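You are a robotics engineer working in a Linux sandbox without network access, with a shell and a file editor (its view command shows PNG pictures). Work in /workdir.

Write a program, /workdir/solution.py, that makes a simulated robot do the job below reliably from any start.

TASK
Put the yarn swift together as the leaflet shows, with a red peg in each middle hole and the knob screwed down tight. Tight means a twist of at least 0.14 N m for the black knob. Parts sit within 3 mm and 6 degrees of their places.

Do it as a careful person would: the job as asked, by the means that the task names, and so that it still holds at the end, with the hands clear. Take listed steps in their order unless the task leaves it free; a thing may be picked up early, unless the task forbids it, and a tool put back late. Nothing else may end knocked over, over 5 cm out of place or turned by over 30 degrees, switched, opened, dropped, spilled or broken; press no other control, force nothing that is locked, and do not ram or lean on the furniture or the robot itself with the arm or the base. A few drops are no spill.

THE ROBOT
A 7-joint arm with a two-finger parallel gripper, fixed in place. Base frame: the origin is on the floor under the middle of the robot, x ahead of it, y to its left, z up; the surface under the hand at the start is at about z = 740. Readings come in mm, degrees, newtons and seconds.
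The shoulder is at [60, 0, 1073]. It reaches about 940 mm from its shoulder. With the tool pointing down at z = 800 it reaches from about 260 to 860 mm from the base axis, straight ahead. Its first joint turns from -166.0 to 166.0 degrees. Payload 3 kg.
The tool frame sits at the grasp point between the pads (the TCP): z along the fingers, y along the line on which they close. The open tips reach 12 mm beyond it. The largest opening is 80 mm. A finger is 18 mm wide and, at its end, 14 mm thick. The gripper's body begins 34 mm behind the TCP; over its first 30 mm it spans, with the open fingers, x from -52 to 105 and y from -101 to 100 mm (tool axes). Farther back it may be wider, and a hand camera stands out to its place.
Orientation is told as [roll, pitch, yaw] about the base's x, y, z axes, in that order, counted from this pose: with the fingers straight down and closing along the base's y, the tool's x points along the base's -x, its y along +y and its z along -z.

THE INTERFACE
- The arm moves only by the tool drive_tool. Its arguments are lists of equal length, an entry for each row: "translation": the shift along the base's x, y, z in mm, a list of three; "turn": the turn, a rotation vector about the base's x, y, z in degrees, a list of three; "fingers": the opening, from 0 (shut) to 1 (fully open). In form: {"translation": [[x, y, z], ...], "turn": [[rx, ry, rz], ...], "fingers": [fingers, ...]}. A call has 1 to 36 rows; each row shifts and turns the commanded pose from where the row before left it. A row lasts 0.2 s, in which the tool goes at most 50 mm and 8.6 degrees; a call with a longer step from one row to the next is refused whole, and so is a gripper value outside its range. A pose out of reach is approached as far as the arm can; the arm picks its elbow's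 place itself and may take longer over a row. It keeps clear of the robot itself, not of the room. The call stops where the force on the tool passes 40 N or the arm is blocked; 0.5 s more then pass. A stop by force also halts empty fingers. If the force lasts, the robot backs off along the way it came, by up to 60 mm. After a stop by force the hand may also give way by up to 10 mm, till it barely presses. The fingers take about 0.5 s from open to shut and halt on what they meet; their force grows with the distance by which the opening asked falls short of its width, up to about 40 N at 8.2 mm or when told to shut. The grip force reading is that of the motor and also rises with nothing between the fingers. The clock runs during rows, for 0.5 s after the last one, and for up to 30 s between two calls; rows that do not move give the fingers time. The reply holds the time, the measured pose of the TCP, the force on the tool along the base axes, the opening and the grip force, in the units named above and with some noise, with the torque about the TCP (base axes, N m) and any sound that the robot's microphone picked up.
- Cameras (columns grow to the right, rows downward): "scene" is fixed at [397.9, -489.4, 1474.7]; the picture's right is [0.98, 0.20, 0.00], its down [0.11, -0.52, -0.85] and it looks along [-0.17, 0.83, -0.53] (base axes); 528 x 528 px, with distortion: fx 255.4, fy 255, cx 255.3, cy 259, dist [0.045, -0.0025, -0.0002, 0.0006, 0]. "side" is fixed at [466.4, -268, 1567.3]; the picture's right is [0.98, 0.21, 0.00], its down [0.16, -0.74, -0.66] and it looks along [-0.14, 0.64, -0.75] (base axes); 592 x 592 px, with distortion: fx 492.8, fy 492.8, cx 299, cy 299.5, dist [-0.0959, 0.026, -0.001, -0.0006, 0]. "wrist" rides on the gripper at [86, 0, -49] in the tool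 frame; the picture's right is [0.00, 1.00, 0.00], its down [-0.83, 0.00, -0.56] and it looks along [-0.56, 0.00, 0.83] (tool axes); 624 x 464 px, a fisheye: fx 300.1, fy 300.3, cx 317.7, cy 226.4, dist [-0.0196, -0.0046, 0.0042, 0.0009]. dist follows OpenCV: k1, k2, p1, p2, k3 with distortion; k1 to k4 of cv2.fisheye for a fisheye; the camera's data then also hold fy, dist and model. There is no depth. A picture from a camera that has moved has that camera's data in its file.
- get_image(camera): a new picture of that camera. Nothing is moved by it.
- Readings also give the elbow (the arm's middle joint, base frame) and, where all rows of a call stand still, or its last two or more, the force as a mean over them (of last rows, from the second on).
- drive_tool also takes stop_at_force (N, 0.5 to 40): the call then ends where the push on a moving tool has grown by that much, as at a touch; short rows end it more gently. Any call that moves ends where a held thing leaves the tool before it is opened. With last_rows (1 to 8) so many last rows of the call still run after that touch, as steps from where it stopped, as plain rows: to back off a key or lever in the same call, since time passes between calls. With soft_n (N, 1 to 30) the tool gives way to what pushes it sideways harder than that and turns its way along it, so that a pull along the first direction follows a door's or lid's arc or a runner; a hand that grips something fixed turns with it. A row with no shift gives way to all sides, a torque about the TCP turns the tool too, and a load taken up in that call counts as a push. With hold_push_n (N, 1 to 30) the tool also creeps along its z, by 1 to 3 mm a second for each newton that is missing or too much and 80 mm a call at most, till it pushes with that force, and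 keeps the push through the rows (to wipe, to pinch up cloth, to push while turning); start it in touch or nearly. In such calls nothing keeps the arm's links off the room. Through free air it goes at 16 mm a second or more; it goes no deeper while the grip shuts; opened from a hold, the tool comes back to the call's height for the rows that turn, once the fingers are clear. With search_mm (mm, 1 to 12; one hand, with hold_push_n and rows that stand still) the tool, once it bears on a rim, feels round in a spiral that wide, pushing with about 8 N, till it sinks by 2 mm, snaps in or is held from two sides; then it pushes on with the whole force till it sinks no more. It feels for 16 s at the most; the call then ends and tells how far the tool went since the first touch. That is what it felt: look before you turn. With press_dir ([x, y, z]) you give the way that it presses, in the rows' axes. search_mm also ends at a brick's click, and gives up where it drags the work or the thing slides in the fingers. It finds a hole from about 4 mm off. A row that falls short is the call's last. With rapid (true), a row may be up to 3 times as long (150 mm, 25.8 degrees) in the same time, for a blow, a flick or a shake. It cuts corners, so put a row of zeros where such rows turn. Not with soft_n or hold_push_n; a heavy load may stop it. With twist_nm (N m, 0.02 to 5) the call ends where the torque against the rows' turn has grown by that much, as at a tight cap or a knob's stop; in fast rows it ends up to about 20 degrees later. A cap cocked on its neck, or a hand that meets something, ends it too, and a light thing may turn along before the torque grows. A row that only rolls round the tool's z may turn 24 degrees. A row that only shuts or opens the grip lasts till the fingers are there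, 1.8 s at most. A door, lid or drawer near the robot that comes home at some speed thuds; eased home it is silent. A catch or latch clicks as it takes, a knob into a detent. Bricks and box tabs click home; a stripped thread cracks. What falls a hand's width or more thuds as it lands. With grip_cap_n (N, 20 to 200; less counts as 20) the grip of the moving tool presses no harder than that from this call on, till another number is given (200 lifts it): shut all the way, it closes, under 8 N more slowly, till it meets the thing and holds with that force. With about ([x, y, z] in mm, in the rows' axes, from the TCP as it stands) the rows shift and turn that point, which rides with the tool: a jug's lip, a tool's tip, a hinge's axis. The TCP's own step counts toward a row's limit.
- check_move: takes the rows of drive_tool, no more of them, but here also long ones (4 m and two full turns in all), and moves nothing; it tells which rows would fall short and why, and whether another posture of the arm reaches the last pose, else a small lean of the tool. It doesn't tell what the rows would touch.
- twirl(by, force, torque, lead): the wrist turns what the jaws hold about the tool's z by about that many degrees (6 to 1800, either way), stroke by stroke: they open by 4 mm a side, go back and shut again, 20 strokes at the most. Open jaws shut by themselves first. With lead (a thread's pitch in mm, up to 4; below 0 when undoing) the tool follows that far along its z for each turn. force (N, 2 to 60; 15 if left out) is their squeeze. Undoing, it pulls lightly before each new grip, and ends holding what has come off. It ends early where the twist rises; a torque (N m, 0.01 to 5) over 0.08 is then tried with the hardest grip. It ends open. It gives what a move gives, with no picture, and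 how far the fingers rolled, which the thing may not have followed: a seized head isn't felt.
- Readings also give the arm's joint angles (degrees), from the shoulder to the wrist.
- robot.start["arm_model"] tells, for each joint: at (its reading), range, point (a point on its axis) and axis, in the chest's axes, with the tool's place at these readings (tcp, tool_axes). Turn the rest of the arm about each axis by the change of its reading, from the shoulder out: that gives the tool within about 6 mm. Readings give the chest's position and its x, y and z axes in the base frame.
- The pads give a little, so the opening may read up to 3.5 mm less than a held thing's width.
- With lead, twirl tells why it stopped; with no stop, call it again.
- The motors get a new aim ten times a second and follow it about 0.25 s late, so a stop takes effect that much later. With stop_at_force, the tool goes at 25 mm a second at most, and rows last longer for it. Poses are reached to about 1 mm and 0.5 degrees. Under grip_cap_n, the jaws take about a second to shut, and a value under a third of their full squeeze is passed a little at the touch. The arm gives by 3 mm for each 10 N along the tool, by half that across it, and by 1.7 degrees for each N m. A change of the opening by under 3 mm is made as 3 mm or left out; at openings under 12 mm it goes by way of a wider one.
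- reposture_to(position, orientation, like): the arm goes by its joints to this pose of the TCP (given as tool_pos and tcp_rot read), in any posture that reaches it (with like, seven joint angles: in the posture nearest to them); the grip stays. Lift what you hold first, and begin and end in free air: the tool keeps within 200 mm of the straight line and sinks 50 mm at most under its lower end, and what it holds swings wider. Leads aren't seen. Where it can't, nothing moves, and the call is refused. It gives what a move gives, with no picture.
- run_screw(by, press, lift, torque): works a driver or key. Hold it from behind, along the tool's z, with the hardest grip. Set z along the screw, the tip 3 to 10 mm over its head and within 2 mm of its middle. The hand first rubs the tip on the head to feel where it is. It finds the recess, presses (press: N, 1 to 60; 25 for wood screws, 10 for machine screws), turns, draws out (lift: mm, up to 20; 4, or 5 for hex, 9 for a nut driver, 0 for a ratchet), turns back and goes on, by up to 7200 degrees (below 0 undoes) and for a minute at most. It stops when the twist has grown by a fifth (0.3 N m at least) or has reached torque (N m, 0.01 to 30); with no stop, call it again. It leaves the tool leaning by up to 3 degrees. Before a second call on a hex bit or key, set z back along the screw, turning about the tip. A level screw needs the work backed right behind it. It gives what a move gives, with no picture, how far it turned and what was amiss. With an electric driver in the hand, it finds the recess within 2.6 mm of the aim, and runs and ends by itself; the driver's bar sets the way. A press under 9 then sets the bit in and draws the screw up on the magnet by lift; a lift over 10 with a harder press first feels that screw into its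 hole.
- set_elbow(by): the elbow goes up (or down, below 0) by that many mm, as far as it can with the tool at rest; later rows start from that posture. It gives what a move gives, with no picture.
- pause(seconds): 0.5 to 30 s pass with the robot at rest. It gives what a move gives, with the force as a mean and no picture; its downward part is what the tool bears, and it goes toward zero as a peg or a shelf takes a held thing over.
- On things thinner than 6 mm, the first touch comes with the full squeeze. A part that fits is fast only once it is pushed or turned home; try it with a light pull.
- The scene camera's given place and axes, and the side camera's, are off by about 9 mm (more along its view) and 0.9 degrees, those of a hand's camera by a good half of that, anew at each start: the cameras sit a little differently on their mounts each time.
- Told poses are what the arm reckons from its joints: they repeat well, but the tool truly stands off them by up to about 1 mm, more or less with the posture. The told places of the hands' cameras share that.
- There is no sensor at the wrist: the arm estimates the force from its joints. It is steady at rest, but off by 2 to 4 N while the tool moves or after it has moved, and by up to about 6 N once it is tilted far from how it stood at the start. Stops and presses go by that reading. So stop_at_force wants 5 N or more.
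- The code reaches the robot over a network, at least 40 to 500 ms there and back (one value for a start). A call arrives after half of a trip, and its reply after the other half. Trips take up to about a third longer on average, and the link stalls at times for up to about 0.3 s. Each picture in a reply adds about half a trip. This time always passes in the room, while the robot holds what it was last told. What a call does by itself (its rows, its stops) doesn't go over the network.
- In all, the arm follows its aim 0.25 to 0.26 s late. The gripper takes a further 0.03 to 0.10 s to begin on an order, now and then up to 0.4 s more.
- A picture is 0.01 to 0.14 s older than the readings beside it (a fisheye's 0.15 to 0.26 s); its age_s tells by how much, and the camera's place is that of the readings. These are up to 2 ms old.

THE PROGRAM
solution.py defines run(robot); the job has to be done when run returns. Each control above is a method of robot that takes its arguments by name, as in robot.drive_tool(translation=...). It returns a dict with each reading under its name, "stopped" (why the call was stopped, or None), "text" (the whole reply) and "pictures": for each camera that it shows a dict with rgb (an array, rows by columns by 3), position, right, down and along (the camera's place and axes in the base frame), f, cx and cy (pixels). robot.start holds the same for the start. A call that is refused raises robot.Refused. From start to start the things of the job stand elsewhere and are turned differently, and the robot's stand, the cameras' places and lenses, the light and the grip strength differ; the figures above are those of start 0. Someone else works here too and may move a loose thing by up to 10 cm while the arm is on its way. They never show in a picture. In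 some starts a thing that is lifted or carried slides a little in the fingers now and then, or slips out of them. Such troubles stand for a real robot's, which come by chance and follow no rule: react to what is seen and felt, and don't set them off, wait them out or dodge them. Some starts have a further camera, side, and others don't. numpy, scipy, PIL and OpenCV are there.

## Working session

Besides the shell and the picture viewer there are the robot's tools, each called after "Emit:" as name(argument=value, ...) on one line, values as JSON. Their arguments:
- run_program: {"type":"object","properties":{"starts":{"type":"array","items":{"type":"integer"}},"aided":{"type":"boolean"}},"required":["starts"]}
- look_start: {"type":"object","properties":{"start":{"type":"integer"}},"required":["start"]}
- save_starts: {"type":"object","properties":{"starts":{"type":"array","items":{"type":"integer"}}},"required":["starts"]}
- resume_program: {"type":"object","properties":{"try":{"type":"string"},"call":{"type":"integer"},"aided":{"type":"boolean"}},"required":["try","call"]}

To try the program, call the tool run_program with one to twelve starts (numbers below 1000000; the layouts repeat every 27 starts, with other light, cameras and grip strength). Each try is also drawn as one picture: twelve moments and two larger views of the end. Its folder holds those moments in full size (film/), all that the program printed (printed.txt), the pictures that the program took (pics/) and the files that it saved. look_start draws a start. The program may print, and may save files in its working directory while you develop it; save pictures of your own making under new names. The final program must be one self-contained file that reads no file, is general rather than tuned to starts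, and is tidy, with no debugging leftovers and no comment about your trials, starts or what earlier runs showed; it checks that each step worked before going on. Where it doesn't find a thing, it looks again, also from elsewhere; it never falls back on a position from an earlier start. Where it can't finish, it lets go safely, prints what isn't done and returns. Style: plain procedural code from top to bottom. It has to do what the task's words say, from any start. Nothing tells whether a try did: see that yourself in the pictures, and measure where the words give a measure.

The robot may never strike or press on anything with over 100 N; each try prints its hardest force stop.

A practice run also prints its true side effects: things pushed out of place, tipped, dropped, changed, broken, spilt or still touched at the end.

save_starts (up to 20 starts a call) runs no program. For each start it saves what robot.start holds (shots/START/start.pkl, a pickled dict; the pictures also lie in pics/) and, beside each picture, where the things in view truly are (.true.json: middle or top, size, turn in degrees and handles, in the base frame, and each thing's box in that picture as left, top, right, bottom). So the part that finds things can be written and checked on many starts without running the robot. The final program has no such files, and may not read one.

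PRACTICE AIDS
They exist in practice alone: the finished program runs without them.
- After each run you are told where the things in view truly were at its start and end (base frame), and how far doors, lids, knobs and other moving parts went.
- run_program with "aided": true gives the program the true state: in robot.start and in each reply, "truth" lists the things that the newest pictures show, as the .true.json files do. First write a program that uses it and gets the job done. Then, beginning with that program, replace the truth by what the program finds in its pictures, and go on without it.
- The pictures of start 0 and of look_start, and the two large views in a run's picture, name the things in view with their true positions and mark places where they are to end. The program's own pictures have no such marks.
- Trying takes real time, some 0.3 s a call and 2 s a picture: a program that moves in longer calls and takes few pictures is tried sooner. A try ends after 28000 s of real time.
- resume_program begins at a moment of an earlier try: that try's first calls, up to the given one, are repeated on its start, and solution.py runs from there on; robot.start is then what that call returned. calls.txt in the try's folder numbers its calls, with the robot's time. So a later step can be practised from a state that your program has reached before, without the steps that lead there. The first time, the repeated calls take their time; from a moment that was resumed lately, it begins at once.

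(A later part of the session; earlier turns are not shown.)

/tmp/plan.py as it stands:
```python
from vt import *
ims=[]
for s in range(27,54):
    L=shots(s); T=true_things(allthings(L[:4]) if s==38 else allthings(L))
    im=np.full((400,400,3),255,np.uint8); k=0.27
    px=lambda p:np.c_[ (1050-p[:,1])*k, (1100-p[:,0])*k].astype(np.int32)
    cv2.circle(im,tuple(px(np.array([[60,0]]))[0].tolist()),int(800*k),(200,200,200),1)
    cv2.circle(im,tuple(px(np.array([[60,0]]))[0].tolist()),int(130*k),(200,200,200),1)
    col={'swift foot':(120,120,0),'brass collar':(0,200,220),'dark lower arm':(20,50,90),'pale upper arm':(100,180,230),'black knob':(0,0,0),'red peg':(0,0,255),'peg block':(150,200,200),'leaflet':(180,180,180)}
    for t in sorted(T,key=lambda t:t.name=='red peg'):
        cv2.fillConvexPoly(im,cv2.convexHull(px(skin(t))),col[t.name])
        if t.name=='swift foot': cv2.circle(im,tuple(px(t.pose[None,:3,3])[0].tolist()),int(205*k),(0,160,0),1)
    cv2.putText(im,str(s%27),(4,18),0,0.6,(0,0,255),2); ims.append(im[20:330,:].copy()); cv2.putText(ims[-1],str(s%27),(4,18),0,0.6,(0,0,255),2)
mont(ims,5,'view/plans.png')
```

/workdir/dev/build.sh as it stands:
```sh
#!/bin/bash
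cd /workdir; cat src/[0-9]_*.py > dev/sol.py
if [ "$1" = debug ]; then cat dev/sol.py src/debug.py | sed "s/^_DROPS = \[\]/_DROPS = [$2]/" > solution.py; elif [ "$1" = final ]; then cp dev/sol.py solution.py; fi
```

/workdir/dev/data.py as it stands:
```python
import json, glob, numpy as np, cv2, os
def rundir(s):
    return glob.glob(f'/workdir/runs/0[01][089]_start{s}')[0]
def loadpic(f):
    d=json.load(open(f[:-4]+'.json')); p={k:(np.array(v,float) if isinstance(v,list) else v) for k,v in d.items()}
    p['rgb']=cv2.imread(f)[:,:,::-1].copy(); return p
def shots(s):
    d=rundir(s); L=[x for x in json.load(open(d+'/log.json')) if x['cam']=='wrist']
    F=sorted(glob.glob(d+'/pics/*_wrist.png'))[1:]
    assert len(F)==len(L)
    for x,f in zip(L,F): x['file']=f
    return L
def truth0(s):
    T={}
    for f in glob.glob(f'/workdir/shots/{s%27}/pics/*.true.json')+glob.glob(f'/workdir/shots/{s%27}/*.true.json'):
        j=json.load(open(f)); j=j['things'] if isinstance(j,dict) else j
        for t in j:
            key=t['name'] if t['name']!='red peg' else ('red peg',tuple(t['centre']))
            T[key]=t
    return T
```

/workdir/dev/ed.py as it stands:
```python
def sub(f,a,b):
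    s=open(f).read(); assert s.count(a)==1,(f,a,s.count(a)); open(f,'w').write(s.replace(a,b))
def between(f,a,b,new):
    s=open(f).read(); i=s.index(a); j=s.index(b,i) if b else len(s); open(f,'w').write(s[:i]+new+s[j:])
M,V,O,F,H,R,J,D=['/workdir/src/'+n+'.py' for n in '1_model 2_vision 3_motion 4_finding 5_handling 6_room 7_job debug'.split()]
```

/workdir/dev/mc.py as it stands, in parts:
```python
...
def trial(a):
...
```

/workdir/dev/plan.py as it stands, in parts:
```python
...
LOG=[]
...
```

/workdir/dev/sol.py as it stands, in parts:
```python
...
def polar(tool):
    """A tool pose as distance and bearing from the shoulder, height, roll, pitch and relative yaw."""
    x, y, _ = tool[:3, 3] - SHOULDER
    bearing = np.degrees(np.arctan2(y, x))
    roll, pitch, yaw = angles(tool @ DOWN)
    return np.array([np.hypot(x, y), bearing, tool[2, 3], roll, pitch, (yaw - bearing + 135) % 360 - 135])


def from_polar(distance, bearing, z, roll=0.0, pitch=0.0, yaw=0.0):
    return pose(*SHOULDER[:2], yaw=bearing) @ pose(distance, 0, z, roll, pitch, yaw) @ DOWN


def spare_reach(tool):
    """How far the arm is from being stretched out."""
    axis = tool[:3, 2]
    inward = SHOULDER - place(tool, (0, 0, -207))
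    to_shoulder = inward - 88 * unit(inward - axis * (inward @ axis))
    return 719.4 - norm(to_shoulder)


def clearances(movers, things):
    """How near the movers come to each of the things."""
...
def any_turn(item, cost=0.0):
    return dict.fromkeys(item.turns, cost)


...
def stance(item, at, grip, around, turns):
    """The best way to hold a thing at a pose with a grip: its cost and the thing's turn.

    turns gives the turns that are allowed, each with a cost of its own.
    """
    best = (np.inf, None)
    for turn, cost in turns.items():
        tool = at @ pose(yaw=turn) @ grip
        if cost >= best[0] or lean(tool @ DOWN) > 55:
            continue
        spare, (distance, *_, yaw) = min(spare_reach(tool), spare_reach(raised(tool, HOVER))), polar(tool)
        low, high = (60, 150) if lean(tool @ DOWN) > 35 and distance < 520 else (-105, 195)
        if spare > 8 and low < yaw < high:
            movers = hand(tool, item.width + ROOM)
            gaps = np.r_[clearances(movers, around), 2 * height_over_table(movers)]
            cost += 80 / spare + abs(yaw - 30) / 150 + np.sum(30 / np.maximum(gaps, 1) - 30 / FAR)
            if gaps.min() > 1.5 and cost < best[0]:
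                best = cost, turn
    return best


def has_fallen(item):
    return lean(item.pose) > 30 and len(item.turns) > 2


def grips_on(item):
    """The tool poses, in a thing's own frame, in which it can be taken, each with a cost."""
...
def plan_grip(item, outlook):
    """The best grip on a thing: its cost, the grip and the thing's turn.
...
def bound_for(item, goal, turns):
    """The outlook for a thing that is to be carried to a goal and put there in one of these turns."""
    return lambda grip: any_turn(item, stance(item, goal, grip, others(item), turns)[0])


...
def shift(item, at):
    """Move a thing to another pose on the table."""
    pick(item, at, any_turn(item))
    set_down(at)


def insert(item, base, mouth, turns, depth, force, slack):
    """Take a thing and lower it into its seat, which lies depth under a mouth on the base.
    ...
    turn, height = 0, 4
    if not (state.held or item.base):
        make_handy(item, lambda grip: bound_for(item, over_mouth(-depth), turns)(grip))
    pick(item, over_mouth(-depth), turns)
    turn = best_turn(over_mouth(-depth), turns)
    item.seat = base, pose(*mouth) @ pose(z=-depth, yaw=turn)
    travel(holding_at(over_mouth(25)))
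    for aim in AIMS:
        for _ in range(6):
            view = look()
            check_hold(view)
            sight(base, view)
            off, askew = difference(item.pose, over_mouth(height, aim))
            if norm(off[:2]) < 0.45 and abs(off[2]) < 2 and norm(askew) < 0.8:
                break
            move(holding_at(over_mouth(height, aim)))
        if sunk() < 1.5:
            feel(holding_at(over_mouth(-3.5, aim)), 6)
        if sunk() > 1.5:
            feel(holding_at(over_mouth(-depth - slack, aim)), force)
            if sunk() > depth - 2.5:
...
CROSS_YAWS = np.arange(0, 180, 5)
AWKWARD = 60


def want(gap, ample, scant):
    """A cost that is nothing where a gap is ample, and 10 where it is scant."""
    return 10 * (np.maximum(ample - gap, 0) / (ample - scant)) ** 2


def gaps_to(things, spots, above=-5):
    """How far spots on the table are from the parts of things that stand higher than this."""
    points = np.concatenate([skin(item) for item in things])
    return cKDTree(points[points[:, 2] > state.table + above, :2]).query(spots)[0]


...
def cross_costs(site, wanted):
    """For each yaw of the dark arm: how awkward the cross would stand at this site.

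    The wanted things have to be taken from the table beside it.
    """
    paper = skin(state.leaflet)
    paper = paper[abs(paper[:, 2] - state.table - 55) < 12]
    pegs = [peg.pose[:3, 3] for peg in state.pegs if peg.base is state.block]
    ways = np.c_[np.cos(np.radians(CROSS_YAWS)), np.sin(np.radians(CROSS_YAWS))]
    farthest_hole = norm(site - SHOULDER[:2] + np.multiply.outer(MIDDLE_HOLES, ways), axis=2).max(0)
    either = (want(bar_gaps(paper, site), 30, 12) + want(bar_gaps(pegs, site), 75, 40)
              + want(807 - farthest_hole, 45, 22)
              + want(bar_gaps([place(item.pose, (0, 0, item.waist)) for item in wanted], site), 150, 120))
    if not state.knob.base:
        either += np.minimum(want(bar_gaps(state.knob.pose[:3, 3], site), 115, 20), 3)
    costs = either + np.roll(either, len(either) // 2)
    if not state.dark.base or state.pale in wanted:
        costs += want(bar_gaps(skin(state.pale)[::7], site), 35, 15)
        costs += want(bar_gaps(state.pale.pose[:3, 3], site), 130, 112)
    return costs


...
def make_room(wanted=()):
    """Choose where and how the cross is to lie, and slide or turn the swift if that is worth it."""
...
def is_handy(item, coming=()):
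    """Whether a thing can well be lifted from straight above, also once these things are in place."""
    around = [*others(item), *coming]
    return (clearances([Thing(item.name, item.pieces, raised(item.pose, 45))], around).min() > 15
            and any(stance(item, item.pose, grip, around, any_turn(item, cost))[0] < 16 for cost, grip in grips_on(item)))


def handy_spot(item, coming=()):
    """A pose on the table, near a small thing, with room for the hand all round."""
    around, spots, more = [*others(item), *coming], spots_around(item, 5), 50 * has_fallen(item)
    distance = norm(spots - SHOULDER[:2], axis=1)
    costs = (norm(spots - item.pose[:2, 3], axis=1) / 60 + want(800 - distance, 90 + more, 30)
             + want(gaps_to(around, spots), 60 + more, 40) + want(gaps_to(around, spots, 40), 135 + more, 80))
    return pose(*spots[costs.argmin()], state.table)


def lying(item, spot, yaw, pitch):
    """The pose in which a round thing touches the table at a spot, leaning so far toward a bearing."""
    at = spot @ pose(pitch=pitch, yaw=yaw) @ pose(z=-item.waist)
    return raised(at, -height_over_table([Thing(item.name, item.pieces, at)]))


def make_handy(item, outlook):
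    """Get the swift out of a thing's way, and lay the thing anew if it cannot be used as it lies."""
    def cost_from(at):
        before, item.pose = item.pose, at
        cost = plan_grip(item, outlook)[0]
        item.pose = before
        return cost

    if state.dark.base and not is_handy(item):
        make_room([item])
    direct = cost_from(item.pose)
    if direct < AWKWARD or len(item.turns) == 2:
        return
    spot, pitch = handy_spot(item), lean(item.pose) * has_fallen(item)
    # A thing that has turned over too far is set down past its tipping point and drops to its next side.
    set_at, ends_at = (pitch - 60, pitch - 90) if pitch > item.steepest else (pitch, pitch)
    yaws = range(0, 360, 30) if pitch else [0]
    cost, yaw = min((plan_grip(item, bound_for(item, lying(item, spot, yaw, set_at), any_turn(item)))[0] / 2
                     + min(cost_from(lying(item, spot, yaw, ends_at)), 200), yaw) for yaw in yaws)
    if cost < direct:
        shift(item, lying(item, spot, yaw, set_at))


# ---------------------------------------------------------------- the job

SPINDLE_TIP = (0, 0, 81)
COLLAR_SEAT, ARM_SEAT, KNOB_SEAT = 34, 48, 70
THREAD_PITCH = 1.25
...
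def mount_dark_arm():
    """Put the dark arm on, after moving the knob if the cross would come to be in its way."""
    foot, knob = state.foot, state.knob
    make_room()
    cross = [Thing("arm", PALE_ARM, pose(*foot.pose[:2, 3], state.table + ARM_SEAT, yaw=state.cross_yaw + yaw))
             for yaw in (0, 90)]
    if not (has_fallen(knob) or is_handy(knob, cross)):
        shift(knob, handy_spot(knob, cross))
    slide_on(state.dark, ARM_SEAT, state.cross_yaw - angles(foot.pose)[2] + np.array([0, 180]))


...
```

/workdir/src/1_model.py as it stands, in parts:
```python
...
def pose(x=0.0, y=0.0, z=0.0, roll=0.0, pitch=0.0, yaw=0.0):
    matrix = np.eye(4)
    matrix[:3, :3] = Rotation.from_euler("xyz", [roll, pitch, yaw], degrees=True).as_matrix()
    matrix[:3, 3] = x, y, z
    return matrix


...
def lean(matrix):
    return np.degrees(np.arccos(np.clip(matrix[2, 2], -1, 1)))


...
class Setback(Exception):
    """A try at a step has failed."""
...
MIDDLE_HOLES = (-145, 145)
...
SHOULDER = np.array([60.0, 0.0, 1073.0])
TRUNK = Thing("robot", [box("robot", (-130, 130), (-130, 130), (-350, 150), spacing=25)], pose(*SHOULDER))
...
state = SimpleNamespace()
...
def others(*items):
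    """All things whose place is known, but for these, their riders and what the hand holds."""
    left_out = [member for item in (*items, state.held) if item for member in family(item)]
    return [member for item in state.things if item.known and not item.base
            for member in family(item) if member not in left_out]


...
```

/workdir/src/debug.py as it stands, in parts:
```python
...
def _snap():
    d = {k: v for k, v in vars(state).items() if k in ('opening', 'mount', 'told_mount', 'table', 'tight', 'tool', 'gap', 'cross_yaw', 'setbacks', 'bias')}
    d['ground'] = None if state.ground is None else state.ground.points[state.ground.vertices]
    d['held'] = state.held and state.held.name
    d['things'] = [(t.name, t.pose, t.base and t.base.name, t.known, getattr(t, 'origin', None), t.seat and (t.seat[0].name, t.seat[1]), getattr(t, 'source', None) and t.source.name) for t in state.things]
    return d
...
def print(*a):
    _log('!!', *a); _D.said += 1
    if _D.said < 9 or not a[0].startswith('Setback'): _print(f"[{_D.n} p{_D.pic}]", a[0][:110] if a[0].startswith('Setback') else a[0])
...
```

```bash
cd /workdir; cat dev/plan.py dev/rp.py; dev/py - <<'E'
from ed import *
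sub(D, "getattr(t, 'origin', None), t.seat and (t.seat[0].name, t.seat[1]), getattr(t, 'source', None) and t.source.name)", "None, t.seat and (t.seat[0].name, t.seat[1]), None)")
E
```

```text
"""offline planning over the layouts, from the true places"""
import sys,json,glob,time
import sol; from sol import *
from data import shots
np.set_printoptions(precision=1,suppress=True,linewidth=200)
def truth(n):
    T={}
    for x in shots(27+n%27)[::-1]:
        for t in x['truth']: T[t['name']]=t
    for f in glob.glob(f'/workdir/shots/{n%27}/pics/000_*.true.json'):
        for t in json.load(open(f))['things']: T[t['name']]=t
    return T
def setup(n):
    vars(state).update(held=None,opening=80,table=740.,tight=False,setbacks=0,gap=80,tool=from_polar(470,45,1150))
    lay_out_kit(); T=truth(n)
    for it,name in ((state.foot,'swift foot'),(state.collar,'brass collar'),(state.dark,'dark lower arm'),(state.pale,'pale upper arm'),(state.knob,'black knob'),(state.block,'peg block'),(state.leaflet,'leaflet')):
        t=T[name]; at=pose(*t['centre'][:2],740,yaw=t['yaw'])
        if name=='leaflet':
            if at[:2,1]@at[:2,3]<0: at=at@pose(yaw=180)
            at=at@pose(y=-96.5)
        put(it,at); it.known=True
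    state.ground=ConvexHull(np.concatenate([skin(item)[:, :2] for item in others()]))
LOG=[]
def gp(item,outlook):
    c,g,t=plan_grip(item,outlook)
    if g is None: raise Setback('no grip '+item.name)
    LOG.append(f"{item.name[:5]}:{c:.0f}"+(f"/p{angles(g@DOWN)[1]:.0f}" if abs(angles(g@DOWN)[1])>1 else '')); return g,t
def fake_pick(item,goal,turns):
    g,t=gp(item,bound_for(item,goal,turns)); tool=grip_pose(item,pose(yaw=t)@g)
    route(raised(tool,HOVER)); item.pose=item.pose@pose(yaw=t); state.tool=tool; state.held=item; item.base=None; set_tool(raised(tool,30))
def drop(at):
    route(holding_at(raised(at,25))); set_tool(holding_at(at)); state.held=None; state.tool=raised(state.tool,HOVER)
def fake_insert(item,base,mouth,turns,depth,*a):
    G=lambda: pose(*place(base.pose,mouth)-(0,0,depth),yaw=angles(base.pose)[2])
    if not item.base: make_handy(item,lambda grip: bound_for(item,G(),turns)(grip))
    goal=G(); fake_pick(item,goal,turns)
    t=best_turn(goal,turns); end=holding_at(goal@pose(yaw=t))
    if HOOK and HOOK[0](item,state.tool,end): return
    route(raised(end,depth+25)); set_tool(end); state.held=None; state.tool=raised(state.tool,HOVER+depth); item.base=base
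HOOK=[]
def fake_shift(item,at):
    d=norm(at[:2,3]-item.pose[:2,3]); L=lean(item.pose); fake_pick(item,at,any_turn(item)); LOG.append(f'SHIFT{d:.0f}'); drop(at@pose(yaw=best_turn(at,any_turn(item))))
    if abs(lean(at)-L)>30:
        item.pose=lying(item,pose(*place(at,(0,0,item.waist))[:2],740),heading(at),L-90); LOG.append('TOPPLED'); raise Setback('again')
def fake_shove(way_to_go,turn,handle,outlook):
    g,t=gp(handle,outlook); route(raised(grip_pose(handle,pose(yaw=t)@g),HOVER))
    LOG.append(f'SHOVE{way_to_go},{turn:.0f}'); put(state.foot,shoves(way_to_go,turn,6)[-1]@state.foot.pose)
def fake_tighten():
    gp(state.knob,lambda grip: any_turn(state.knob, 0 if lean(grip @ DOWN) < 1 else np.inf)); state.tight=True; put(state.knob,state.foot.pose@pose(z=70))
def fake_plug(peg,base,mouth,depth): fake_insert(peg,base,mouth,PEG_TURNS,depth)
sol.insert=fake_insert; sol.shift=fake_shift; sol.shove=fake_shove; sol.tighten_knob=fake_tighten; sol.plug_in=fake_plug
sol.leave_seated=sol.inspect=lambda: None
def one(n,change=None):
    setup(n); LOG.clear(); t=time.process_time()
    if change: change()
    for k in range(5):
        try: assemble(); break
        except Setback as e:
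            if str(e)!='again': LOG.append('SETBACK '+str(e))
            state.held=None; state.tool=from_polar(510,75,1150)
    else: LOG.append('FAILED')
    return f"{n} {' '.join(LOG)} cost {cross_costs(state.foot.pose[:2,3],())[int(state.cross_yaw//5)]:.1f} {time.process_time()-t:.0f}s"
if __name__=='__main__':
    from multiprocessing import Pool
    for l in Pool().imap(one,[int(a) for a in sys.argv[1:]] or range(27)): print(l)
"""replay helpers: restore the program state at picture p of a debug run"""
import sys,glob,pickle,json; sys.path.insert(0,'/workdir/dev')
from data import loadpic
from mont import mont
import sol; from sol import *
np.set_printoptions(precision=2,suppress=True,linewidth=200)
def six(m): return np.r_[m[:3,3],angles(m)].round(2)
def rdir(r): return glob.glob(f'/workdir/runs/{r}')[0] if glob.glob(f'/workdir/runs/{r}') else glob.glob(f'/workdir/runs/{r}*')[0]
def restore(run,p):
    d0=rdir(run); d={q:s for n,q,s in pickle.load(open(d0+'/snaps.pkl','rb'))}[p]
    lay_out_kit(); by={t.name:t for t in state.things}
    for name,at,base,known,origin,*more in d['things']:
        vars(by[name]).update(pose=at,base=by.get(base),known=known,origin=origin)
        if more: vars(by[name]).update(seat=more[0] and (by[more[0][0]],more[0][1]),source=by.get(more[1]))
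    vars(state).update({k:v for k,v in d.items() if k not in('things','held','ground')})
    state.held=by.get(d['held']); state.ground=None if d['ground'] is None else ConvexHull(d['ground'])
    F=sorted(glob.glob(d0+'/pics/*_wrist.png'))[1:]
    pic=loadpic(F[p-1]); set_tool(camera_pose(pic)@inv(state.told_mount))
    return develop(pic)
def picfile(run,p): return sorted(glob.glob(rdir(run)+'/pics/*_wrist.png'))[p]
def overlay(view,things,k=2,reach=3,crop=None):
    im=(np.clip(view.rgb**(1/2.2)*0.7,0,1)**0.8*255).astype(np.uint8)[:,:,::-1]; im=cv2.resize(im,None,fx=k,fy=k,interpolation=cv2.INTER_CUBIC)
    for it in things:
        E=seen_edges(view,it,others(),reach)
        if not E: continue
        pts,sl,off,found=(np.concatenate(c) for c in zip(*E))
        for p,o,f in zip(project(view,pts),off,found):
            col=(255,0,255) if not f else (0,255,0) if abs(o)<0.5 else (0,255,255) if o>0 else (255,128,0)
            cv2.circle(im,(int(((p[0]+.5)*k-.5)*16),int(((p[1]+.5)*k-.5)*16)),24,col,-1,cv2.LINE_AA,4)
    if crop: im=im[crop[1]*k:crop[3]*k,crop[0]*k:crop[2]*k]
    return im
```

```bash
cd /workdir; dev/py - <<'E'
from ed import *
sub('/workdir/dev/plan.py', "L-90); LOG.append('TOPPLED'); raise Setback('again')", "90*(L>135)); LOG.append('TOPPLED')\n    state.tool=from_polar(510,75,1150)")
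E
dev/build.sh debug "'knob','peg'"; nproc; time dev/py dev/mc.py knob 0 1 | cut -c1-170
```

```text
2
0/0 knob L0 at[-92.1 -22. ] r678 | pale :25 SHOVE[-195.  -90.],0 knob:6 knob:4 p1:11 p2:11 p3:11 p4:6 cost 0.0 4s
0/1 knob L90 at[ -29.9 -125. ] r540 | dark :17 SHOVE[  15. -210.],0 knob:18/p-43 SHIFT25 TOPPLED knob:5 knob:4 p1:12 p2:14 p3:26/p-10 p4:29/p-30 cost 0.0 6s
0/2 knob L90 at[  20.2 -208.1] r676 | SETBACK no grip knob SETBACK no grip knob SETBACK no grip knob SETBACK no grip knob FAILED cost 0.0 8s
0/3 knob L180 at[-90.9 -63.8] r566 | pale :12 SHOVE[-120.   15.],0 knob:20/p-40 SHIFT99 TOPPLED knob:16/p-43 SHIFT6 TOPPLED knob:5 knob:4 p1:12 p2:14 p3:14 p4:15 cost 0.0
0/4 knob L180 at[ 50.9 -75.5] r667 | pale :24 SHOVE[-120. -120.],0 knob:22/p-40 SHIFT29 TOPPLED knob:18/p-43 SHIFT19 TOPPLED knob:5 knob:4 p1:11 p2:12 p3:11 p4:7 cost 0.0
0/5 knob L0 at[  -7.3 -174. ] r519 | pale :10 SHOVE[-120.    0.],0 knob:5 knob:4 p1:14 p2:18 p3:25/p-10 p4:23/p-10 cost 0.0 5s
0/6 knob L90 at[-88.5   7.3] r542 | pale :23 SHOVE[-225.   75.],0 knob:20/p-43 SHIFT28 TOPPLED knob:5 knob:4 p1:10 p2:11 p3:11 p4:7 cost 0.0 7s
0/7 knob L0 at[ 80.9 -33.5] r655 | dark :26 SHOVE[ -45. -105.],0 knob:6 knob:4 p1:15 p2:11 p3:11 p4:6 cost 0.0 5s
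0/8 knob L90 at[198.8  44.7] r457 | SETBACK no grip knob SETBACK no grip knob SETBACK no grip knob SETBACK no grip knob FAILED cost 0.8 7s
0/9 knob L0 at[   6.4 -105.1] r671 | pale :20 SHOVE[-210.  -30.],0 knob:6 knob:4 p1:11 p2:13 p3:24/p-10 p4:30/p-30 cost 0.0 5s
0/10 knob L0 at[ 46.6 -89.4] r552 | pale :32 SHOVE[-135.  150.],0 knob:23/p-10 knob:4 p1:11 p2:15 p3:20 p4:26/p-20 cost 4.5 7s
0/11 knob L90 at[-181.1  -21.9] r729 | dark :17 SHOVE[ -45. -180.],0 SETBACK no grip knob SETBACK no grip knob SETBACK no grip knob SETBACK no grip knob FAILED cost 1.7 9
0/12 knob L0 at[94.3 29.1] r644 | pale :16 SHOVE[-135. -105.],0 knob:7 knob:4 p1:11 p2:12 p3:11 p4:8 cost 0.0 5s
0/13 knob L180 at[-176.2  -19.6] r363 | pale :9 SHOVE[-150. -165.],0 knob:19/p-40 SHIFT15 TOPPLED knob:16/p-43 SHIFT31 TOPPLED knob:5 knob:4 p1:12 p2:12 p3:13 p4:24/p-10 
0/14 knob L180 at[-57.9 -74.2] r667 | pale :30 SHOVE[  15. -195.],0 knob:20/p-40 SHIFT17 TOPPLED knob:17/p-43 SHIFT16 TOPPLED knob:5 knob:4 p1:11 p2:11 p3:11 p4:7 cost 0.
0/15 knob L90 at[  83.8 -206.7] r754 | SETBACK no grip knob SETBACK no grip knob SETBACK no grip knob SETBACK no grip knob FAILED cost 0.1 8s
0/16 knob L90 at[-49.8 165.8] r733 | pale :10 SHOVE[-165.   30.],0 SETBACK no grip knob SETBACK no grip knob SETBACK no grip knob SETBACK no grip knob FAILED cost 0.0 10s
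0/17 knob L0 at[ 86.5 -68. ] r591 | pale :22 SHOVE[ -75. -135.],0 knob:5 knob:4 p1:11 p2:11 p3:11 p4:6 cost 0.0 5s
0/18 knob L90 at[-129.   178.7] r713 | knob:25/p-50 knob:4 p1:14 p2:11 p3:14 p4:7 cost 8.5 8s
0/19 knob L180 at[ 30.8 147.1] r648 | dark :32 SHOVE[ 60. -75.],0 knob:20/p-40 SHIFT6 TOPPLED knob:17/p-43 SHIFT19 TOPPLED knob:5 knob:4 p1:12 p2:11 p3:12 p4:7 cost 0.0 9
0/20 knob L0 at[-123.7  105.6] r680 | knob:11 knob:4 p1:13 p2:12 p3:16 p4:24/p-10 cost 0.0 4s
0/21 knob L180 at[ 123.7 -127.5] r627 | knob:20/p-40 SHIFT110 TOPPLED knob:17/p-43 SHIFT20 TOPPLED knob:6 knob:4 p1:11 p2:13 p3:12 p4:10 cost 0.1 9s
0/22 knob L90 at[ -20.6 -189.3] r589 | dark :11 SHOVE[   0. -105.],0 knob:16/p-43 SHIFT54 TOPPLED knob:5 knob:4 p1:12 p2:16 p3:25/p-10 p4:27/p-20 cost 0.0 7s
0/23 knob L0 at[61.5 70.2] r640 | dark :28 SHOVE[  15. -210.],0 knob:5 knob:4 p1:11 p2:11 SETBACK there is no free way p2:7 SETBACK there is no free way p2:7 p3:11 SETBAC
0/24 knob L0 at[  45.3 -101.9] r643 | dark :35 SHOVE[ 45. -60.],0 knob:8 knob:5 p1:16 p2:14 p3:14 p4:23/p-10 cost 1.6 6s
0/25 knob L90 at[ -33.7 -114.8] r630 | dark :24 SHOVE[ 15. -60.],0 SETBACK no grip knob SETBACK no grip knob SETBACK no grip knob SETBACK no grip knob FAILED cost 4.4 9s
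0/26 knob L90 at[-52.6 259. ] r613 | SETBACK no grip knob SETBACK no grip knob SETBACK no grip knob SETBACK no grip knob FAILED cost 0.1 8s
real	1m42.703s
user	3m21.248s
sys	0m0.144s
```

```bash
cd /workdir; dev/py - <<'E'
from ed import *
between(R, "def make_handy(item, outlook):", None, '''def make_handy(item, outlook):
    """Get the swift out of a thing's way, and lay the thing anew until it can be used as it lies."""
    def cost(start, goal):
        """The cost of taking it from one pose to another on the table, or else to its seat."""
        before, item.pose = item.pose, start
        total = plan_grip(item, outlook if goal is None else bound_for(item, goal, any_turn(item)))[0]
        item.pose = before
        return min(total, HOPELESS)

    for _ in range(4):
        if state.dark.base and not is_handy(item):
            make_room([item])
        here, pitch = item.pose, lean(item.pose) * has_fallen(item)
        upset = pitch and item.stands
        if len(item.turns) == 2 or (not upset and cost(here, None) < AWKWARD):
            return
        spot, options = handy_spot(item), []
        for yaw in range(0, 360, 30) if pitch else [0]:
            # An upset thing is set down past its tipping point and drops onto its next side.
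            tipped = lying(item, spot, yaw, 120 if pitch > 135 else 16) if upset else None
            laid = lying(item, spot, yaw, pitch)
            options += [(cost(here, tipped), tipped), (20 + cost(here, laid) + cost(laid, tipped) / 2, laid)]
        total, goal = min(options, key=lambda option: option[0])
        if goal is None or total >= HOPELESS:
            return
        shift(item, goal)
''')
sub(R, "AWKWARD = 60\n", "AWKWARD, HOPELESS = 60, 400\n")
E
dev/build.sh debug "'knob','peg'"; time dev/py dev/mc.py knob 0 1 2 8 11 15 16 25 26 1 3| cut -c1-200; cat > /tmp/t23.py <<'E'
import sys; sys.path.insert(0,'/workdir/dev')
import mc, plan, sol; from sol import *
r0=sol.route
def route(goal):
    try: return r0(goal)
    except Setback:
        print('start',polar(state.tool).round(), 'goal',polar(goal).round(), 'spare',spare_reach(state.tool),spare_reach(goal), 'foot',polar(state.foot.pose).round(), state.held and state.held.name); raise
plan.route=route
print(mc.trial((23,'knob',0)))
E
dev/py /tmp/t23.py
```

```text
0/2 knob L90 at[  20.2 -208.1] r676 | knob:9/p90 SHIFT49 knob:17/p-43 SHIFT19 TOPPLED knob:6 knob:4 p1:11 p2:13 p3:11 p4:8 cost 0.0 8s
0/8 knob L90 at[198.8  44.7] r457 | knob:8/p-90 SHIFT59 knob:5/p-90 SHIFT6 knob:7/p-90 SHIFT35 knob:22/p-43 SHIFT39 TOPPLED knob:5 knob:4 p1:13 p2:11 p3:12 p4:9 cost 0.0 10s
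0/11 knob L90 at[-181.1  -21.9] r729 | dark :17 SHOVE[ -45. -180.],0 knob:7/p-90 SHIFT105 knob:17/p-43 SHIFT18 TOPPLED knob:5 knob:4 p1:12 p2:15 p3:27/p-20 p4:31/p-30 cost 0.0 10s
0/15 knob L90 at[  83.8 -206.7] r754 | knob:19/p70 SHIFT322 knob:18/p-43 SHIFT6 TOPPLED knob:5 knob:4 p1:11 p2:12 p3:11 p4:7 cost 0.0 8s
0/16 knob L90 at[-49.8 165.8] r733 | pale :10 SHOVE[-165.   30.],0 knob:7/p90 SHIFT331 knob:17/p-43 SHIFT16 TOPPLED knob:5 knob:4 p1:11 p2:12 p3:11 p4:7 cost 0.0 9s
0/25 knob L90 at[ -33.7 -114.8] r630 | dark :24 SHOVE[ 15. -60.],0 knob:9/p-90 SHIFT46 knob:17/p-43 SHIFT34 TOPPLED knob:6 knob:4 p1:12 p2:12 p3:11 p4:9 cost 0.0 9s
0/26 knob L90 at[-52.6 259. ] r613 | knob:6/p90 SHIFT21 knob:17/p-43 SHIFT10 TOPPLED knob:5 knob:4 p1:12 p2:10 p3:12 p4:6 cost 0.1 8s
0/1 knob L90 at[ -29.9 -125. ] r540 | dark :17 SHOVE[  15. -210.],0 knob:18/p-43 SHIFT25 TOPPLED knob:5 knob:4 p1:12 p2:14 p3:26/p-10 p4:29/p-30 cost 0.0 8s
0/3 knob L180 at[-90.9 -63.8] r566 | pale :12 SHOVE[-120.   15.],0 knob:20/p-40 SHIFT91 TOPPLED knob:18/p-43 SHIFT13 TOPPLED knob:5 knob:4 p1:12 p2:14 p3:14 p4:15 cost 0.0 19s
start [674.  20. 853.   0.  -0.  84.] goal [255.  53. 911.   0.  -0.  72.] spare 133.6117741810508 546.0465366279703 foot [396.  46. 740. 180.   0. 180.] peg 2
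start [674.  20. 883.  -0.  -0. -51.] goal [255.  53. 911.  -0.  -0.  72.] spare 133.50935703997436 546.0465366279703 foot [396.  46. 740. 180.   0. 180.] peg 2
start [255.  53. 946.   0.  -0.  72.] goal [706.  17. 883.   0.  -0.  87.] spare 533.8564114201794 100.89738548260686 foot [396.  46. 740. 180.   0. 180.] None
0/23 knob L0 at[61.5 70.2] r640 | dark :28 SHOVE[  15. -210.],0 knob:5 knob:4 peg 1:11 peg 2:11 SETBACK there is no free way peg 2:7 SETBACK there is no free way peg 2:7 peg 3:11 SETBACK there is no free way peg 3:11 peg 4:7 cost 0.0 11s
real	0m54.577s
user	1m29.194s
sys	0m0.091s
```

```bash
cd /workdir; dev/py - <<'E'
from ed import *
sub(R, "(20 + cost(here, laid)", "(AWKWARD + cost(here, laid)")
sub(H, "np.r_[clearances(movers, around), 2", "np.r_[clearances(movers, [TRUNK, *around]), 2")
sub(R, """    farthest_hole = norm(site - SHOULDER[:2] + np.multiply.outer(MIDDLE_HOLES, ways), axis=2).max(0)
""", """    holes = norm(site - SHOULDER[:2] + np.multiply.outer(MIDDLE_HOLES, ways), axis=2)
""")
sub(R, "want(807 - farthest_hole, 45, 22)", "want(holes.max(0), 762, 785) + want(holes.min(0), 340, 290)")
sub(R, '''def want(gap, ample, scant):
    """A cost that is nothing where a gap is ample, and 10 where it is scant."""
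    return 10 * (np.maximum(ample - gap, 0) / (ample - scant)) ** 2''', '''def want(length, good, poor):
    """A cost that is nothing where a length is good or better, and 10 where it is poor."""
    return 10 * np.maximum((good - length) / (good - poor), 0) ** 2''')
sub(R, "want(800 - distance, 90 + more, 30)", "want(distance, 710 - more, 770) + want(distance, 380 + 3 * more, 300)")
E
dev/build.sh debug "'knob','peg'"; time dev/py dev/mc.py knob 0 1 8 23 15 16 13 | cut -c1-200; dev/py dev/plan.py | cut -c1-150
```

```text
0/8 knob L90 at[198.8  44.7] r457 | knob:9/p-90 SHIFT68 knob:6/p-90 SHIFT16 knob:6/p-90 SHIFT16 knob:6/p-90 SHIFT26 SETBACK no grip knob knob:6/p-90 SHIFT6 knob:6/p-90 SHIFT9 knob:6/p-90 SHIFT6 knob:6
0/23 knob L0 at[61.5 70.2] r640 | dark :9 SHOVE[ 150. -225.],0 knob:5 knob:4 p1:11 p2:11 p3:11 p4:7 cost 0.0 4s
0/15 knob L90 at[  83.8 -206.7] r754 | knob:19/p70 SHIFT322 knob:18/p-43 SHIFT6 TOPPLED knob:5 knob:4 p1:11 p2:12 p3:11 p4:7 cost 0.0 9s
0/16 knob L90 at[-49.8 165.8] r733 | pale :10 SHOVE[-165.   30.],0 knob:7/p90 SHIFT331 knob:17/p-43 SHIFT16 TOPPLED knob:5 knob:4 p1:11 p2:12 p3:11 p4:7 cost 0.0 10s
0/13 knob L180 at[-176.2  -19.6] r363 | pale :9 SHOVE[-150. -165.],0 knob:19/p-40 SHIFT153 TOPPLED knob:5/p-90 SHIFT26 knob:16/p-43 SHIFT29 TOPPLED knob:5 knob:4 p1:12 p2:12 p3:13 p4:24/p-10 cost 0.0 
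0 colla:12 knob:6 SHIFT76 dark :8 pale :10 knob:6 knob:4 peg 1:11 peg 2:13 peg 3:11 peg 4:8 cost 6.0 3s
1 foot:6 SHOVE[-45. -90.],0 colla:13 dark :8 pale :10 knob:5 knob:4 peg 1:12 peg 2:16 peg 3:26/p-10 peg 4:30/p-30 cost 0.0 4s
2 foot:8 SHOVE[-60. -30.],0 colla:12 dark :9 pale :10 knob:6 knob:4 peg 1:11 peg 2:13 peg 3:11 peg 4:8 cost 0.0 3s
3 foot:4 SHOVE[-15. -60.],0 colla:12 knob:5 SHIFT335 dark :8 pale :10 knob:6 knob:4 peg 1:12 peg 2:15 peg 3:14 peg 4:16 cost 0.0 3s
4 colla:12 dark :8 pale :10 knob:10 knob:4 peg 1:11 peg 2:12 peg 3:11 peg 4:8 cost 0.0 2s
5 foot:9 SHOVE[-195.  -45.],0 colla:13 dark :14 pale :10 knob:6 knob:4 peg 1:14 peg 2:19 peg 3:25/p-10 peg 4:24/p-10 cost 0.0 5s
6 colla:12 knob:4 SHIFT114 dark :10 pale :10 knob:5 knob:4 peg 1:12 peg 2:11 peg 3:13 peg 4:7 cost 5.3 3s
7 foot:8 SHOVE[-105.  -15.],0 colla:13 knob:41/p42 SHIFT162 dark :8 pale :10 knob:6 knob:4 peg 1:13 peg 2:11 peg 3:12 peg 4:6 cost 0.0 4s
8 colla:13 dark :9 pale :10 knob:6 knob:4 peg 1:13 peg 2:11 peg 3:12 peg 4:9 cost 0.0 3s
9 foot:4 SHOVE[-30. -30.],0 colla:13 dark :8 pale :10 knob:6 knob:4 peg 1:11 peg 2:14 peg 3:24/p-10 peg 4:30/p-30 cost 0.0 4s
10 foot:6 SHOVE[-45. -15.],0 colla:12 dark :10 pale :10 knob:6 knob:4 peg 1:11 peg 2:14 peg 3:20 peg 4:26/p-20 cost 0.0 4s
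11 foot:7 SHOVE[ -60. -105.],0 colla:14 dark :9 pale :10 knob:6 knob:4 peg 1:12 peg 2:17 peg 3:27/p-20 peg 4:31/p-30 cost 0.2 4s
12 foot:8 SHOVE[-15. -60.],0 colla:12 dark :8 pale :10 knob:10 knob:4 peg 1:12 peg 2:12 peg 3:14 peg 4:8 cost 0.2 3s
13 foot:3 SHOVE[-45. -45.],0 colla:12 dark :9 pale :11 knob:6 knob:4 peg 1:11 peg 2:12 peg 3:13 peg 4:23/p-10 cost 0.0 3s
14 colla:13 dark :7 pale :10 knob:8 knob:4 peg 1:11 peg 2:12 peg 3:11 peg 4:7 cost 0.0 3s
15 colla:12 dark :9 pale :9 knob:10 knob:4 peg 1:11 peg 2:12 peg 3:11 peg 4:7 cost 0.0 2s
16 foot:6 SHOVE[-75. -15.],0 colla:12 dark :8 pale :11 knob:8 knob:4 peg 1:12 peg 2:11 peg 3:12 peg 4:8 cost 0.0 3s
17 colla:12 dark :7 pale :10 knob:7 knob:4 peg 1:11 peg 2:12 peg 3:11 peg 4:6 cost 0.0 2s
18 foot:36/p10 SHOVE[ -90. -105.],0 colla:31/p-10 dark :8 pale :13 knob:11 knob:4 peg 1:14 peg 2:11 peg 3:14 peg 4:7 cost 8.5 6s
19 colla:13 dark :8 pale :10 knob:5 knob:4 peg 1:12 peg 2:11 peg 3:12 peg 4:7 cost 0.0 2s
20 foot:7 SHOVE[-30. -45.],0 colla:13 dark :32/p10 pale :18 knob:6 knob:4 peg 1:13 peg 2:12 peg 3:16 peg 4:24/p-10 cost 0.0 3s
21 foot:8 SHOVE[-60. -45.],0 colla:13 knob:44/p42 SHIFT162 dark :8 dark :35 SHOVE[-15. -15.],0 pale :11 knob:6 knob:4 peg 1:11 peg 2:13 peg 3:12 peg 4
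22 foot:8 SHOVE[-150.  -30.],0 colla:13 dark :9 pale :11 knob:6 knob:4 peg 1:12 peg 2:17 peg 3:25/p-10 peg 4:27/p-20 cost 0.0 4s
23 colla:13 dark :10 pale :9 knob:8 knob:4 peg 1:11 peg 2:11 peg 3:11 peg 4:7 cost 0.0 3s
24 foot:7 SHOVE[-105.  -45.],0 colla:13 dark :8 pale :10 knob:6 knob:4 peg 1:11 peg 2:14 peg 3:14 peg 4:23/p-10 cost 0.0 3s
25 foot:5 SHOVE[-60. -30.],0 colla:14 dark :8 pale :12 knob:8 knob:4 peg 1:11 peg 2:13 peg 3:11 peg 4:9 cost 0.1 3s
26 foot:8 SHOVE[-75. -30.],0 colla:13 dark :8 pale :11 knob:6 knob:4 peg 1:12 peg 2:10 peg 3:12 peg 4:6 cost 0.1 3s
real	0m38.127s
user	1m7.099s
sys	0m0.064s
```

```bash
cd /workdir; cat > /tmp/t8.py <<'E'
import sys; sys.path.insert(0,'/workdir/dev')
import mc, plan, sol; from sol import *
h0=sol.handy_spot
n=[0]
def hs(item,*a):
    s=h0(item,*a); n[0]+=1
    if n[0]<3:
        print('spot',polar(s)[:2].round(), gaps_to(others(item),s[None,:2,3]),gaps_to(others(item),s[None,:2,3],40))
        before=item.pose
        for yaw in range(0,360,30):
            item.pose=lying(item,s,yaw,90); t=lying(item,s,yaw,16)
            out=[]
            for c,g in grips_on(item):
                a=stance(item,item.pose,g,others(item),any_turn(item)and {0:0})[0]; b=stance(item,t,g,others(item),any_turn(item))[0]
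                if b<np.inf or a<np.inf: out.append((round(c*5),round(a),) if False else f"{c*5:.0f}:{a:.0f}/{b:.0f}")
            print(yaw, out, polar(item.pose@grips_on(item)[-1][1]).round())
        item.pose=before
    return s
sol.handy_spot=hs
print(mc.trial((8,'knob',0))[:200])
E
dev/py /tmp/t8.py
```

```text
spot [457.  53.] [118.6] [118.6]
0 ['0:3/inf', '0:4/inf', '20:4/inf', '20:4/inf', '40:4/inf', '47:inf/3', '47:4/inf'] [457.  53. 761.   0.  47. 127.]
30 ['0:9/inf', '0:5/inf', '20:4/inf', '47:inf/3'] [457.  53. 761.   0.  47. 157.]
60 ['0:6/inf', '0:5/inf', '20:4/inf', '47:inf/3'] [457.  53. 761.  -0.  47. 187.]
90 ['0:2/inf', '20:4/inf', '47:inf/3'] [457.  53. 761.   0.  47. 217.]
120 ['0:4/inf', '20:8/inf', '47:inf/6'] [ 457.   53.  761.    0.   47. -113.]
150 ['0:8/inf', '0:5/inf', '20:9/inf', '47:inf/8'] [457.  53. 761.   0.  47. -83.]
180 ['0:4/inf', '0:3/inf', '20:4/inf', '20:4/inf', '40:4/inf', '47:4/inf'] [457.  53. 761.   0.  47. -53.]
210 ['0:5/inf', '0:9/inf', '20:4/inf'] [457.  53. 761.  -0.  47. -23.]
240 ['0:5/inf', '0:6/inf', '20:4/inf'] [457.  53. 761.  -0.  47.   7.]
270 ['0:2/inf', '20:4/inf'] [457.  53. 761.   0.  47.  37.]
300 ['0:4/inf', '20:8/inf', '47:inf/8'] [457.  53. 761.   0.  47.  67.]
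330 ['0:5/inf', '0:8/inf', '20:9/inf', '47:inf/8'] [457.  53. 761.  -0.  47.  97.]
spot [443.  54.] [124.6] [124.6]
0 ['0:2/inf', '0:3/inf', '20:3/inf', '20:3/inf', '40:3/inf', '47:inf/3', '47:3/inf'] [443.  54. 761.   0.  47. 126.]
30 ['0:4/inf', '0:4/inf', '20:19/inf', '20:3/inf', '47:inf/3'] [443.  54. 761.   0.  47. 156.]
60 ['0:3/inf', '0:4/inf', '20:8/inf', '20:3/inf', '47:inf/2'] [443.  54. 761.  -0.  47. 186.]
90 ['0:1/inf', '20:3/inf', '47:inf/2'] [443.  54. 761.   0.  47. 216.]
120 ['0:3/inf', '20:5/inf', '47:inf/4'] [ 443.   54.  761.    0.   47. -114.]
150 ['0:4/inf', '0:3/inf', '20:16/inf', '20:5/inf', '47:inf/5'] [443.  54. 761.   0.  47. -84.]
180 ['0:3/inf', '0:2/inf', '20:3/inf', '20:3/inf', '40:3/inf', '47:3/inf'] [443.  54. 761.   0.  47. -54.]
210 ['0:4/inf', '0:4/inf', '20:3/inf', '20:19/inf', '47:inf/15'] [443.  54. 761.  -0.  47. -24.]
240 ['0:4/inf', '0:3/inf', '20:3/inf', '20:8/inf', '47:inf/10'] [443.  54. 761.  -0.  47.   6.]
270 ['0:1/inf', '20:3/inf'] [443.  54. 761.   0.  47.  36.]
300 ['0:3/inf', '20:5/inf', '47:inf/6'] [443.  54. 761.   0.  47.  66.]
330 ['0:3/inf', '0:4/inf', '20:5/inf', '20:16/inf', '47:inf/6'] [443.  54. 761.  -0.  47.  96.]
0/8 knob L90 at[198.8  44.7] r457 | knob:9/p-90 SHIFT68 knob:6/p-90 SHIFT16 knob:6/p-90 SHIFT16 knob:6/p-90 SHIFT26 SETBACK no grip knob knob:6/p-90 SHIFT6 knob:6/p-90 SHIFT9 knob:6/p-90 SHIFT6 knob:6
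```

```bash
cd /workdir; dev/py - <<'E'
from ed import *
sub(R, '''def handy_spot(item, coming=()):
    """A pose on the table, near a small thing, with room for the hand all round."""''', '''def handy_spots(item, coming=()):
    """Poses on the table near a small thing, with room for the hand all round, the best first."""''')
sub(R, """    return pose(*spots[costs.argmin()], state.table)
""", """    for _ in range(6):
        spot = spots[costs.argmin()]
        costs[norm(spots - spot, axis=1) < 80] = np.inf
        yield pose(*spot, state.table)
""")
between(R, "        spot, options = handy_spot(item), []", None, """        options = []
        for spot in handy_spots(item):
            for yaw in range(0, 360, 30) if pitch else [0]:
                # An upset thing is set down past its tipping point and drops onto its next side.
                tipped = lying(item, spot, yaw, 120 if pitch > 135 else 16) if upset else None
                laid = lying(item, spot, yaw, pitch)
                options += [(cost(here, tipped), tipped), (AWKWARD + cost(here, laid) + cost(laid, tipped) / 2, laid)]
            total, goal = min(options, key=lambda option: option[0])
            if total < 2 * AWKWARD:
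                break
        if goal is None or total >= HOPELESS:
            return
        shift(item, goal)
""")
sub(J, "handy_spot(knob, cross)", "next(handy_spots(knob, cross))")
E
dev/build.sh debug "'knob','peg'"; time dev/py dev/mc.py knob 1 3 | grep -v "knob L0" | cut -c1-180 | awk '/SETBACK|FAILED/ {print; next} {n++} END {print n, "ok"}'; time dev/py dev/mc.py peg 0 2 | cut -c1-180 | awk '/SETBACK|FAILED/ {print; next} {n++} END {print n, "ok"}'
```

```text
1/11 knob L90 at[-34.4 -78.9] r590 | dark :33 SHOVE[ 60. -75.],0 SETBACK no grip knob pale :7 SHOVE[0. 0.],15 knob:26/p-90 SHIFT77 knob:16/p-43 SHIFT20 TOPPLED knob:6 knob:5 p1:13 
37 ok
Still running in the background as job /tmp/bash_jobs.1000/f048899868f4 (pid 6252).
real	5m0.958s
user	9m56.138s
sys	0m0.124s
```

```bash
cat /tmp/bash_jobs.1000/f048899868f4/stdout; cd /workdir; dev/build.sh debug "'knob','peg'"
```

```text
1/11 knob L90 at[-34.4 -78.9] r590 | dark :33 SHOVE[ 60. -75.],0 SETBACK no grip knob pale :7 SHOVE[0. 0.],15 knob:26/p-90 SHIFT77 knob:16/p-43 SHIFT20 TOPPLED knob:6 knob:5 p1:13 
37 ok
0/10 p4 L88 at[ 22.9 222.4] r815 | knob:12 SHOVE[-135.    0.],0 SETBACK no grip p4 SETBACK no grip p4 SETBACK no grip p4 SETBACK no grip p4 FAILED cost 0.0 59s
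0/17 p3 L88 at[-265.8  200. ] r624 | p4:7 pale :22/p10 SHOVE[0. 0.],15 SETBACK no grip p3 SETBACK no grip p3 SETBACK no grip p3 SETBACK no grip p3 FAILED cost 0.0 77s
1/6 p3 L88 at[  79.3 -174.1] r807 | p4:9 knob:11 SHOVE[-165.    0.],0 SETBACK no grip p3 SETBACK no grip p3 SETBACK no grip p3 SETBACK no grip p3 FAILED cost 0.0 57s
1/22 p4 L88 at[-12.5 226.2] r851 | knob:12 SHOVE[-135.    0.],0 SETBACK no grip p4 SETBACK no grip p4 SETBACK no grip p4 SETBACK no grip p4 FAILED cost 0.0 55s
50 ok
```

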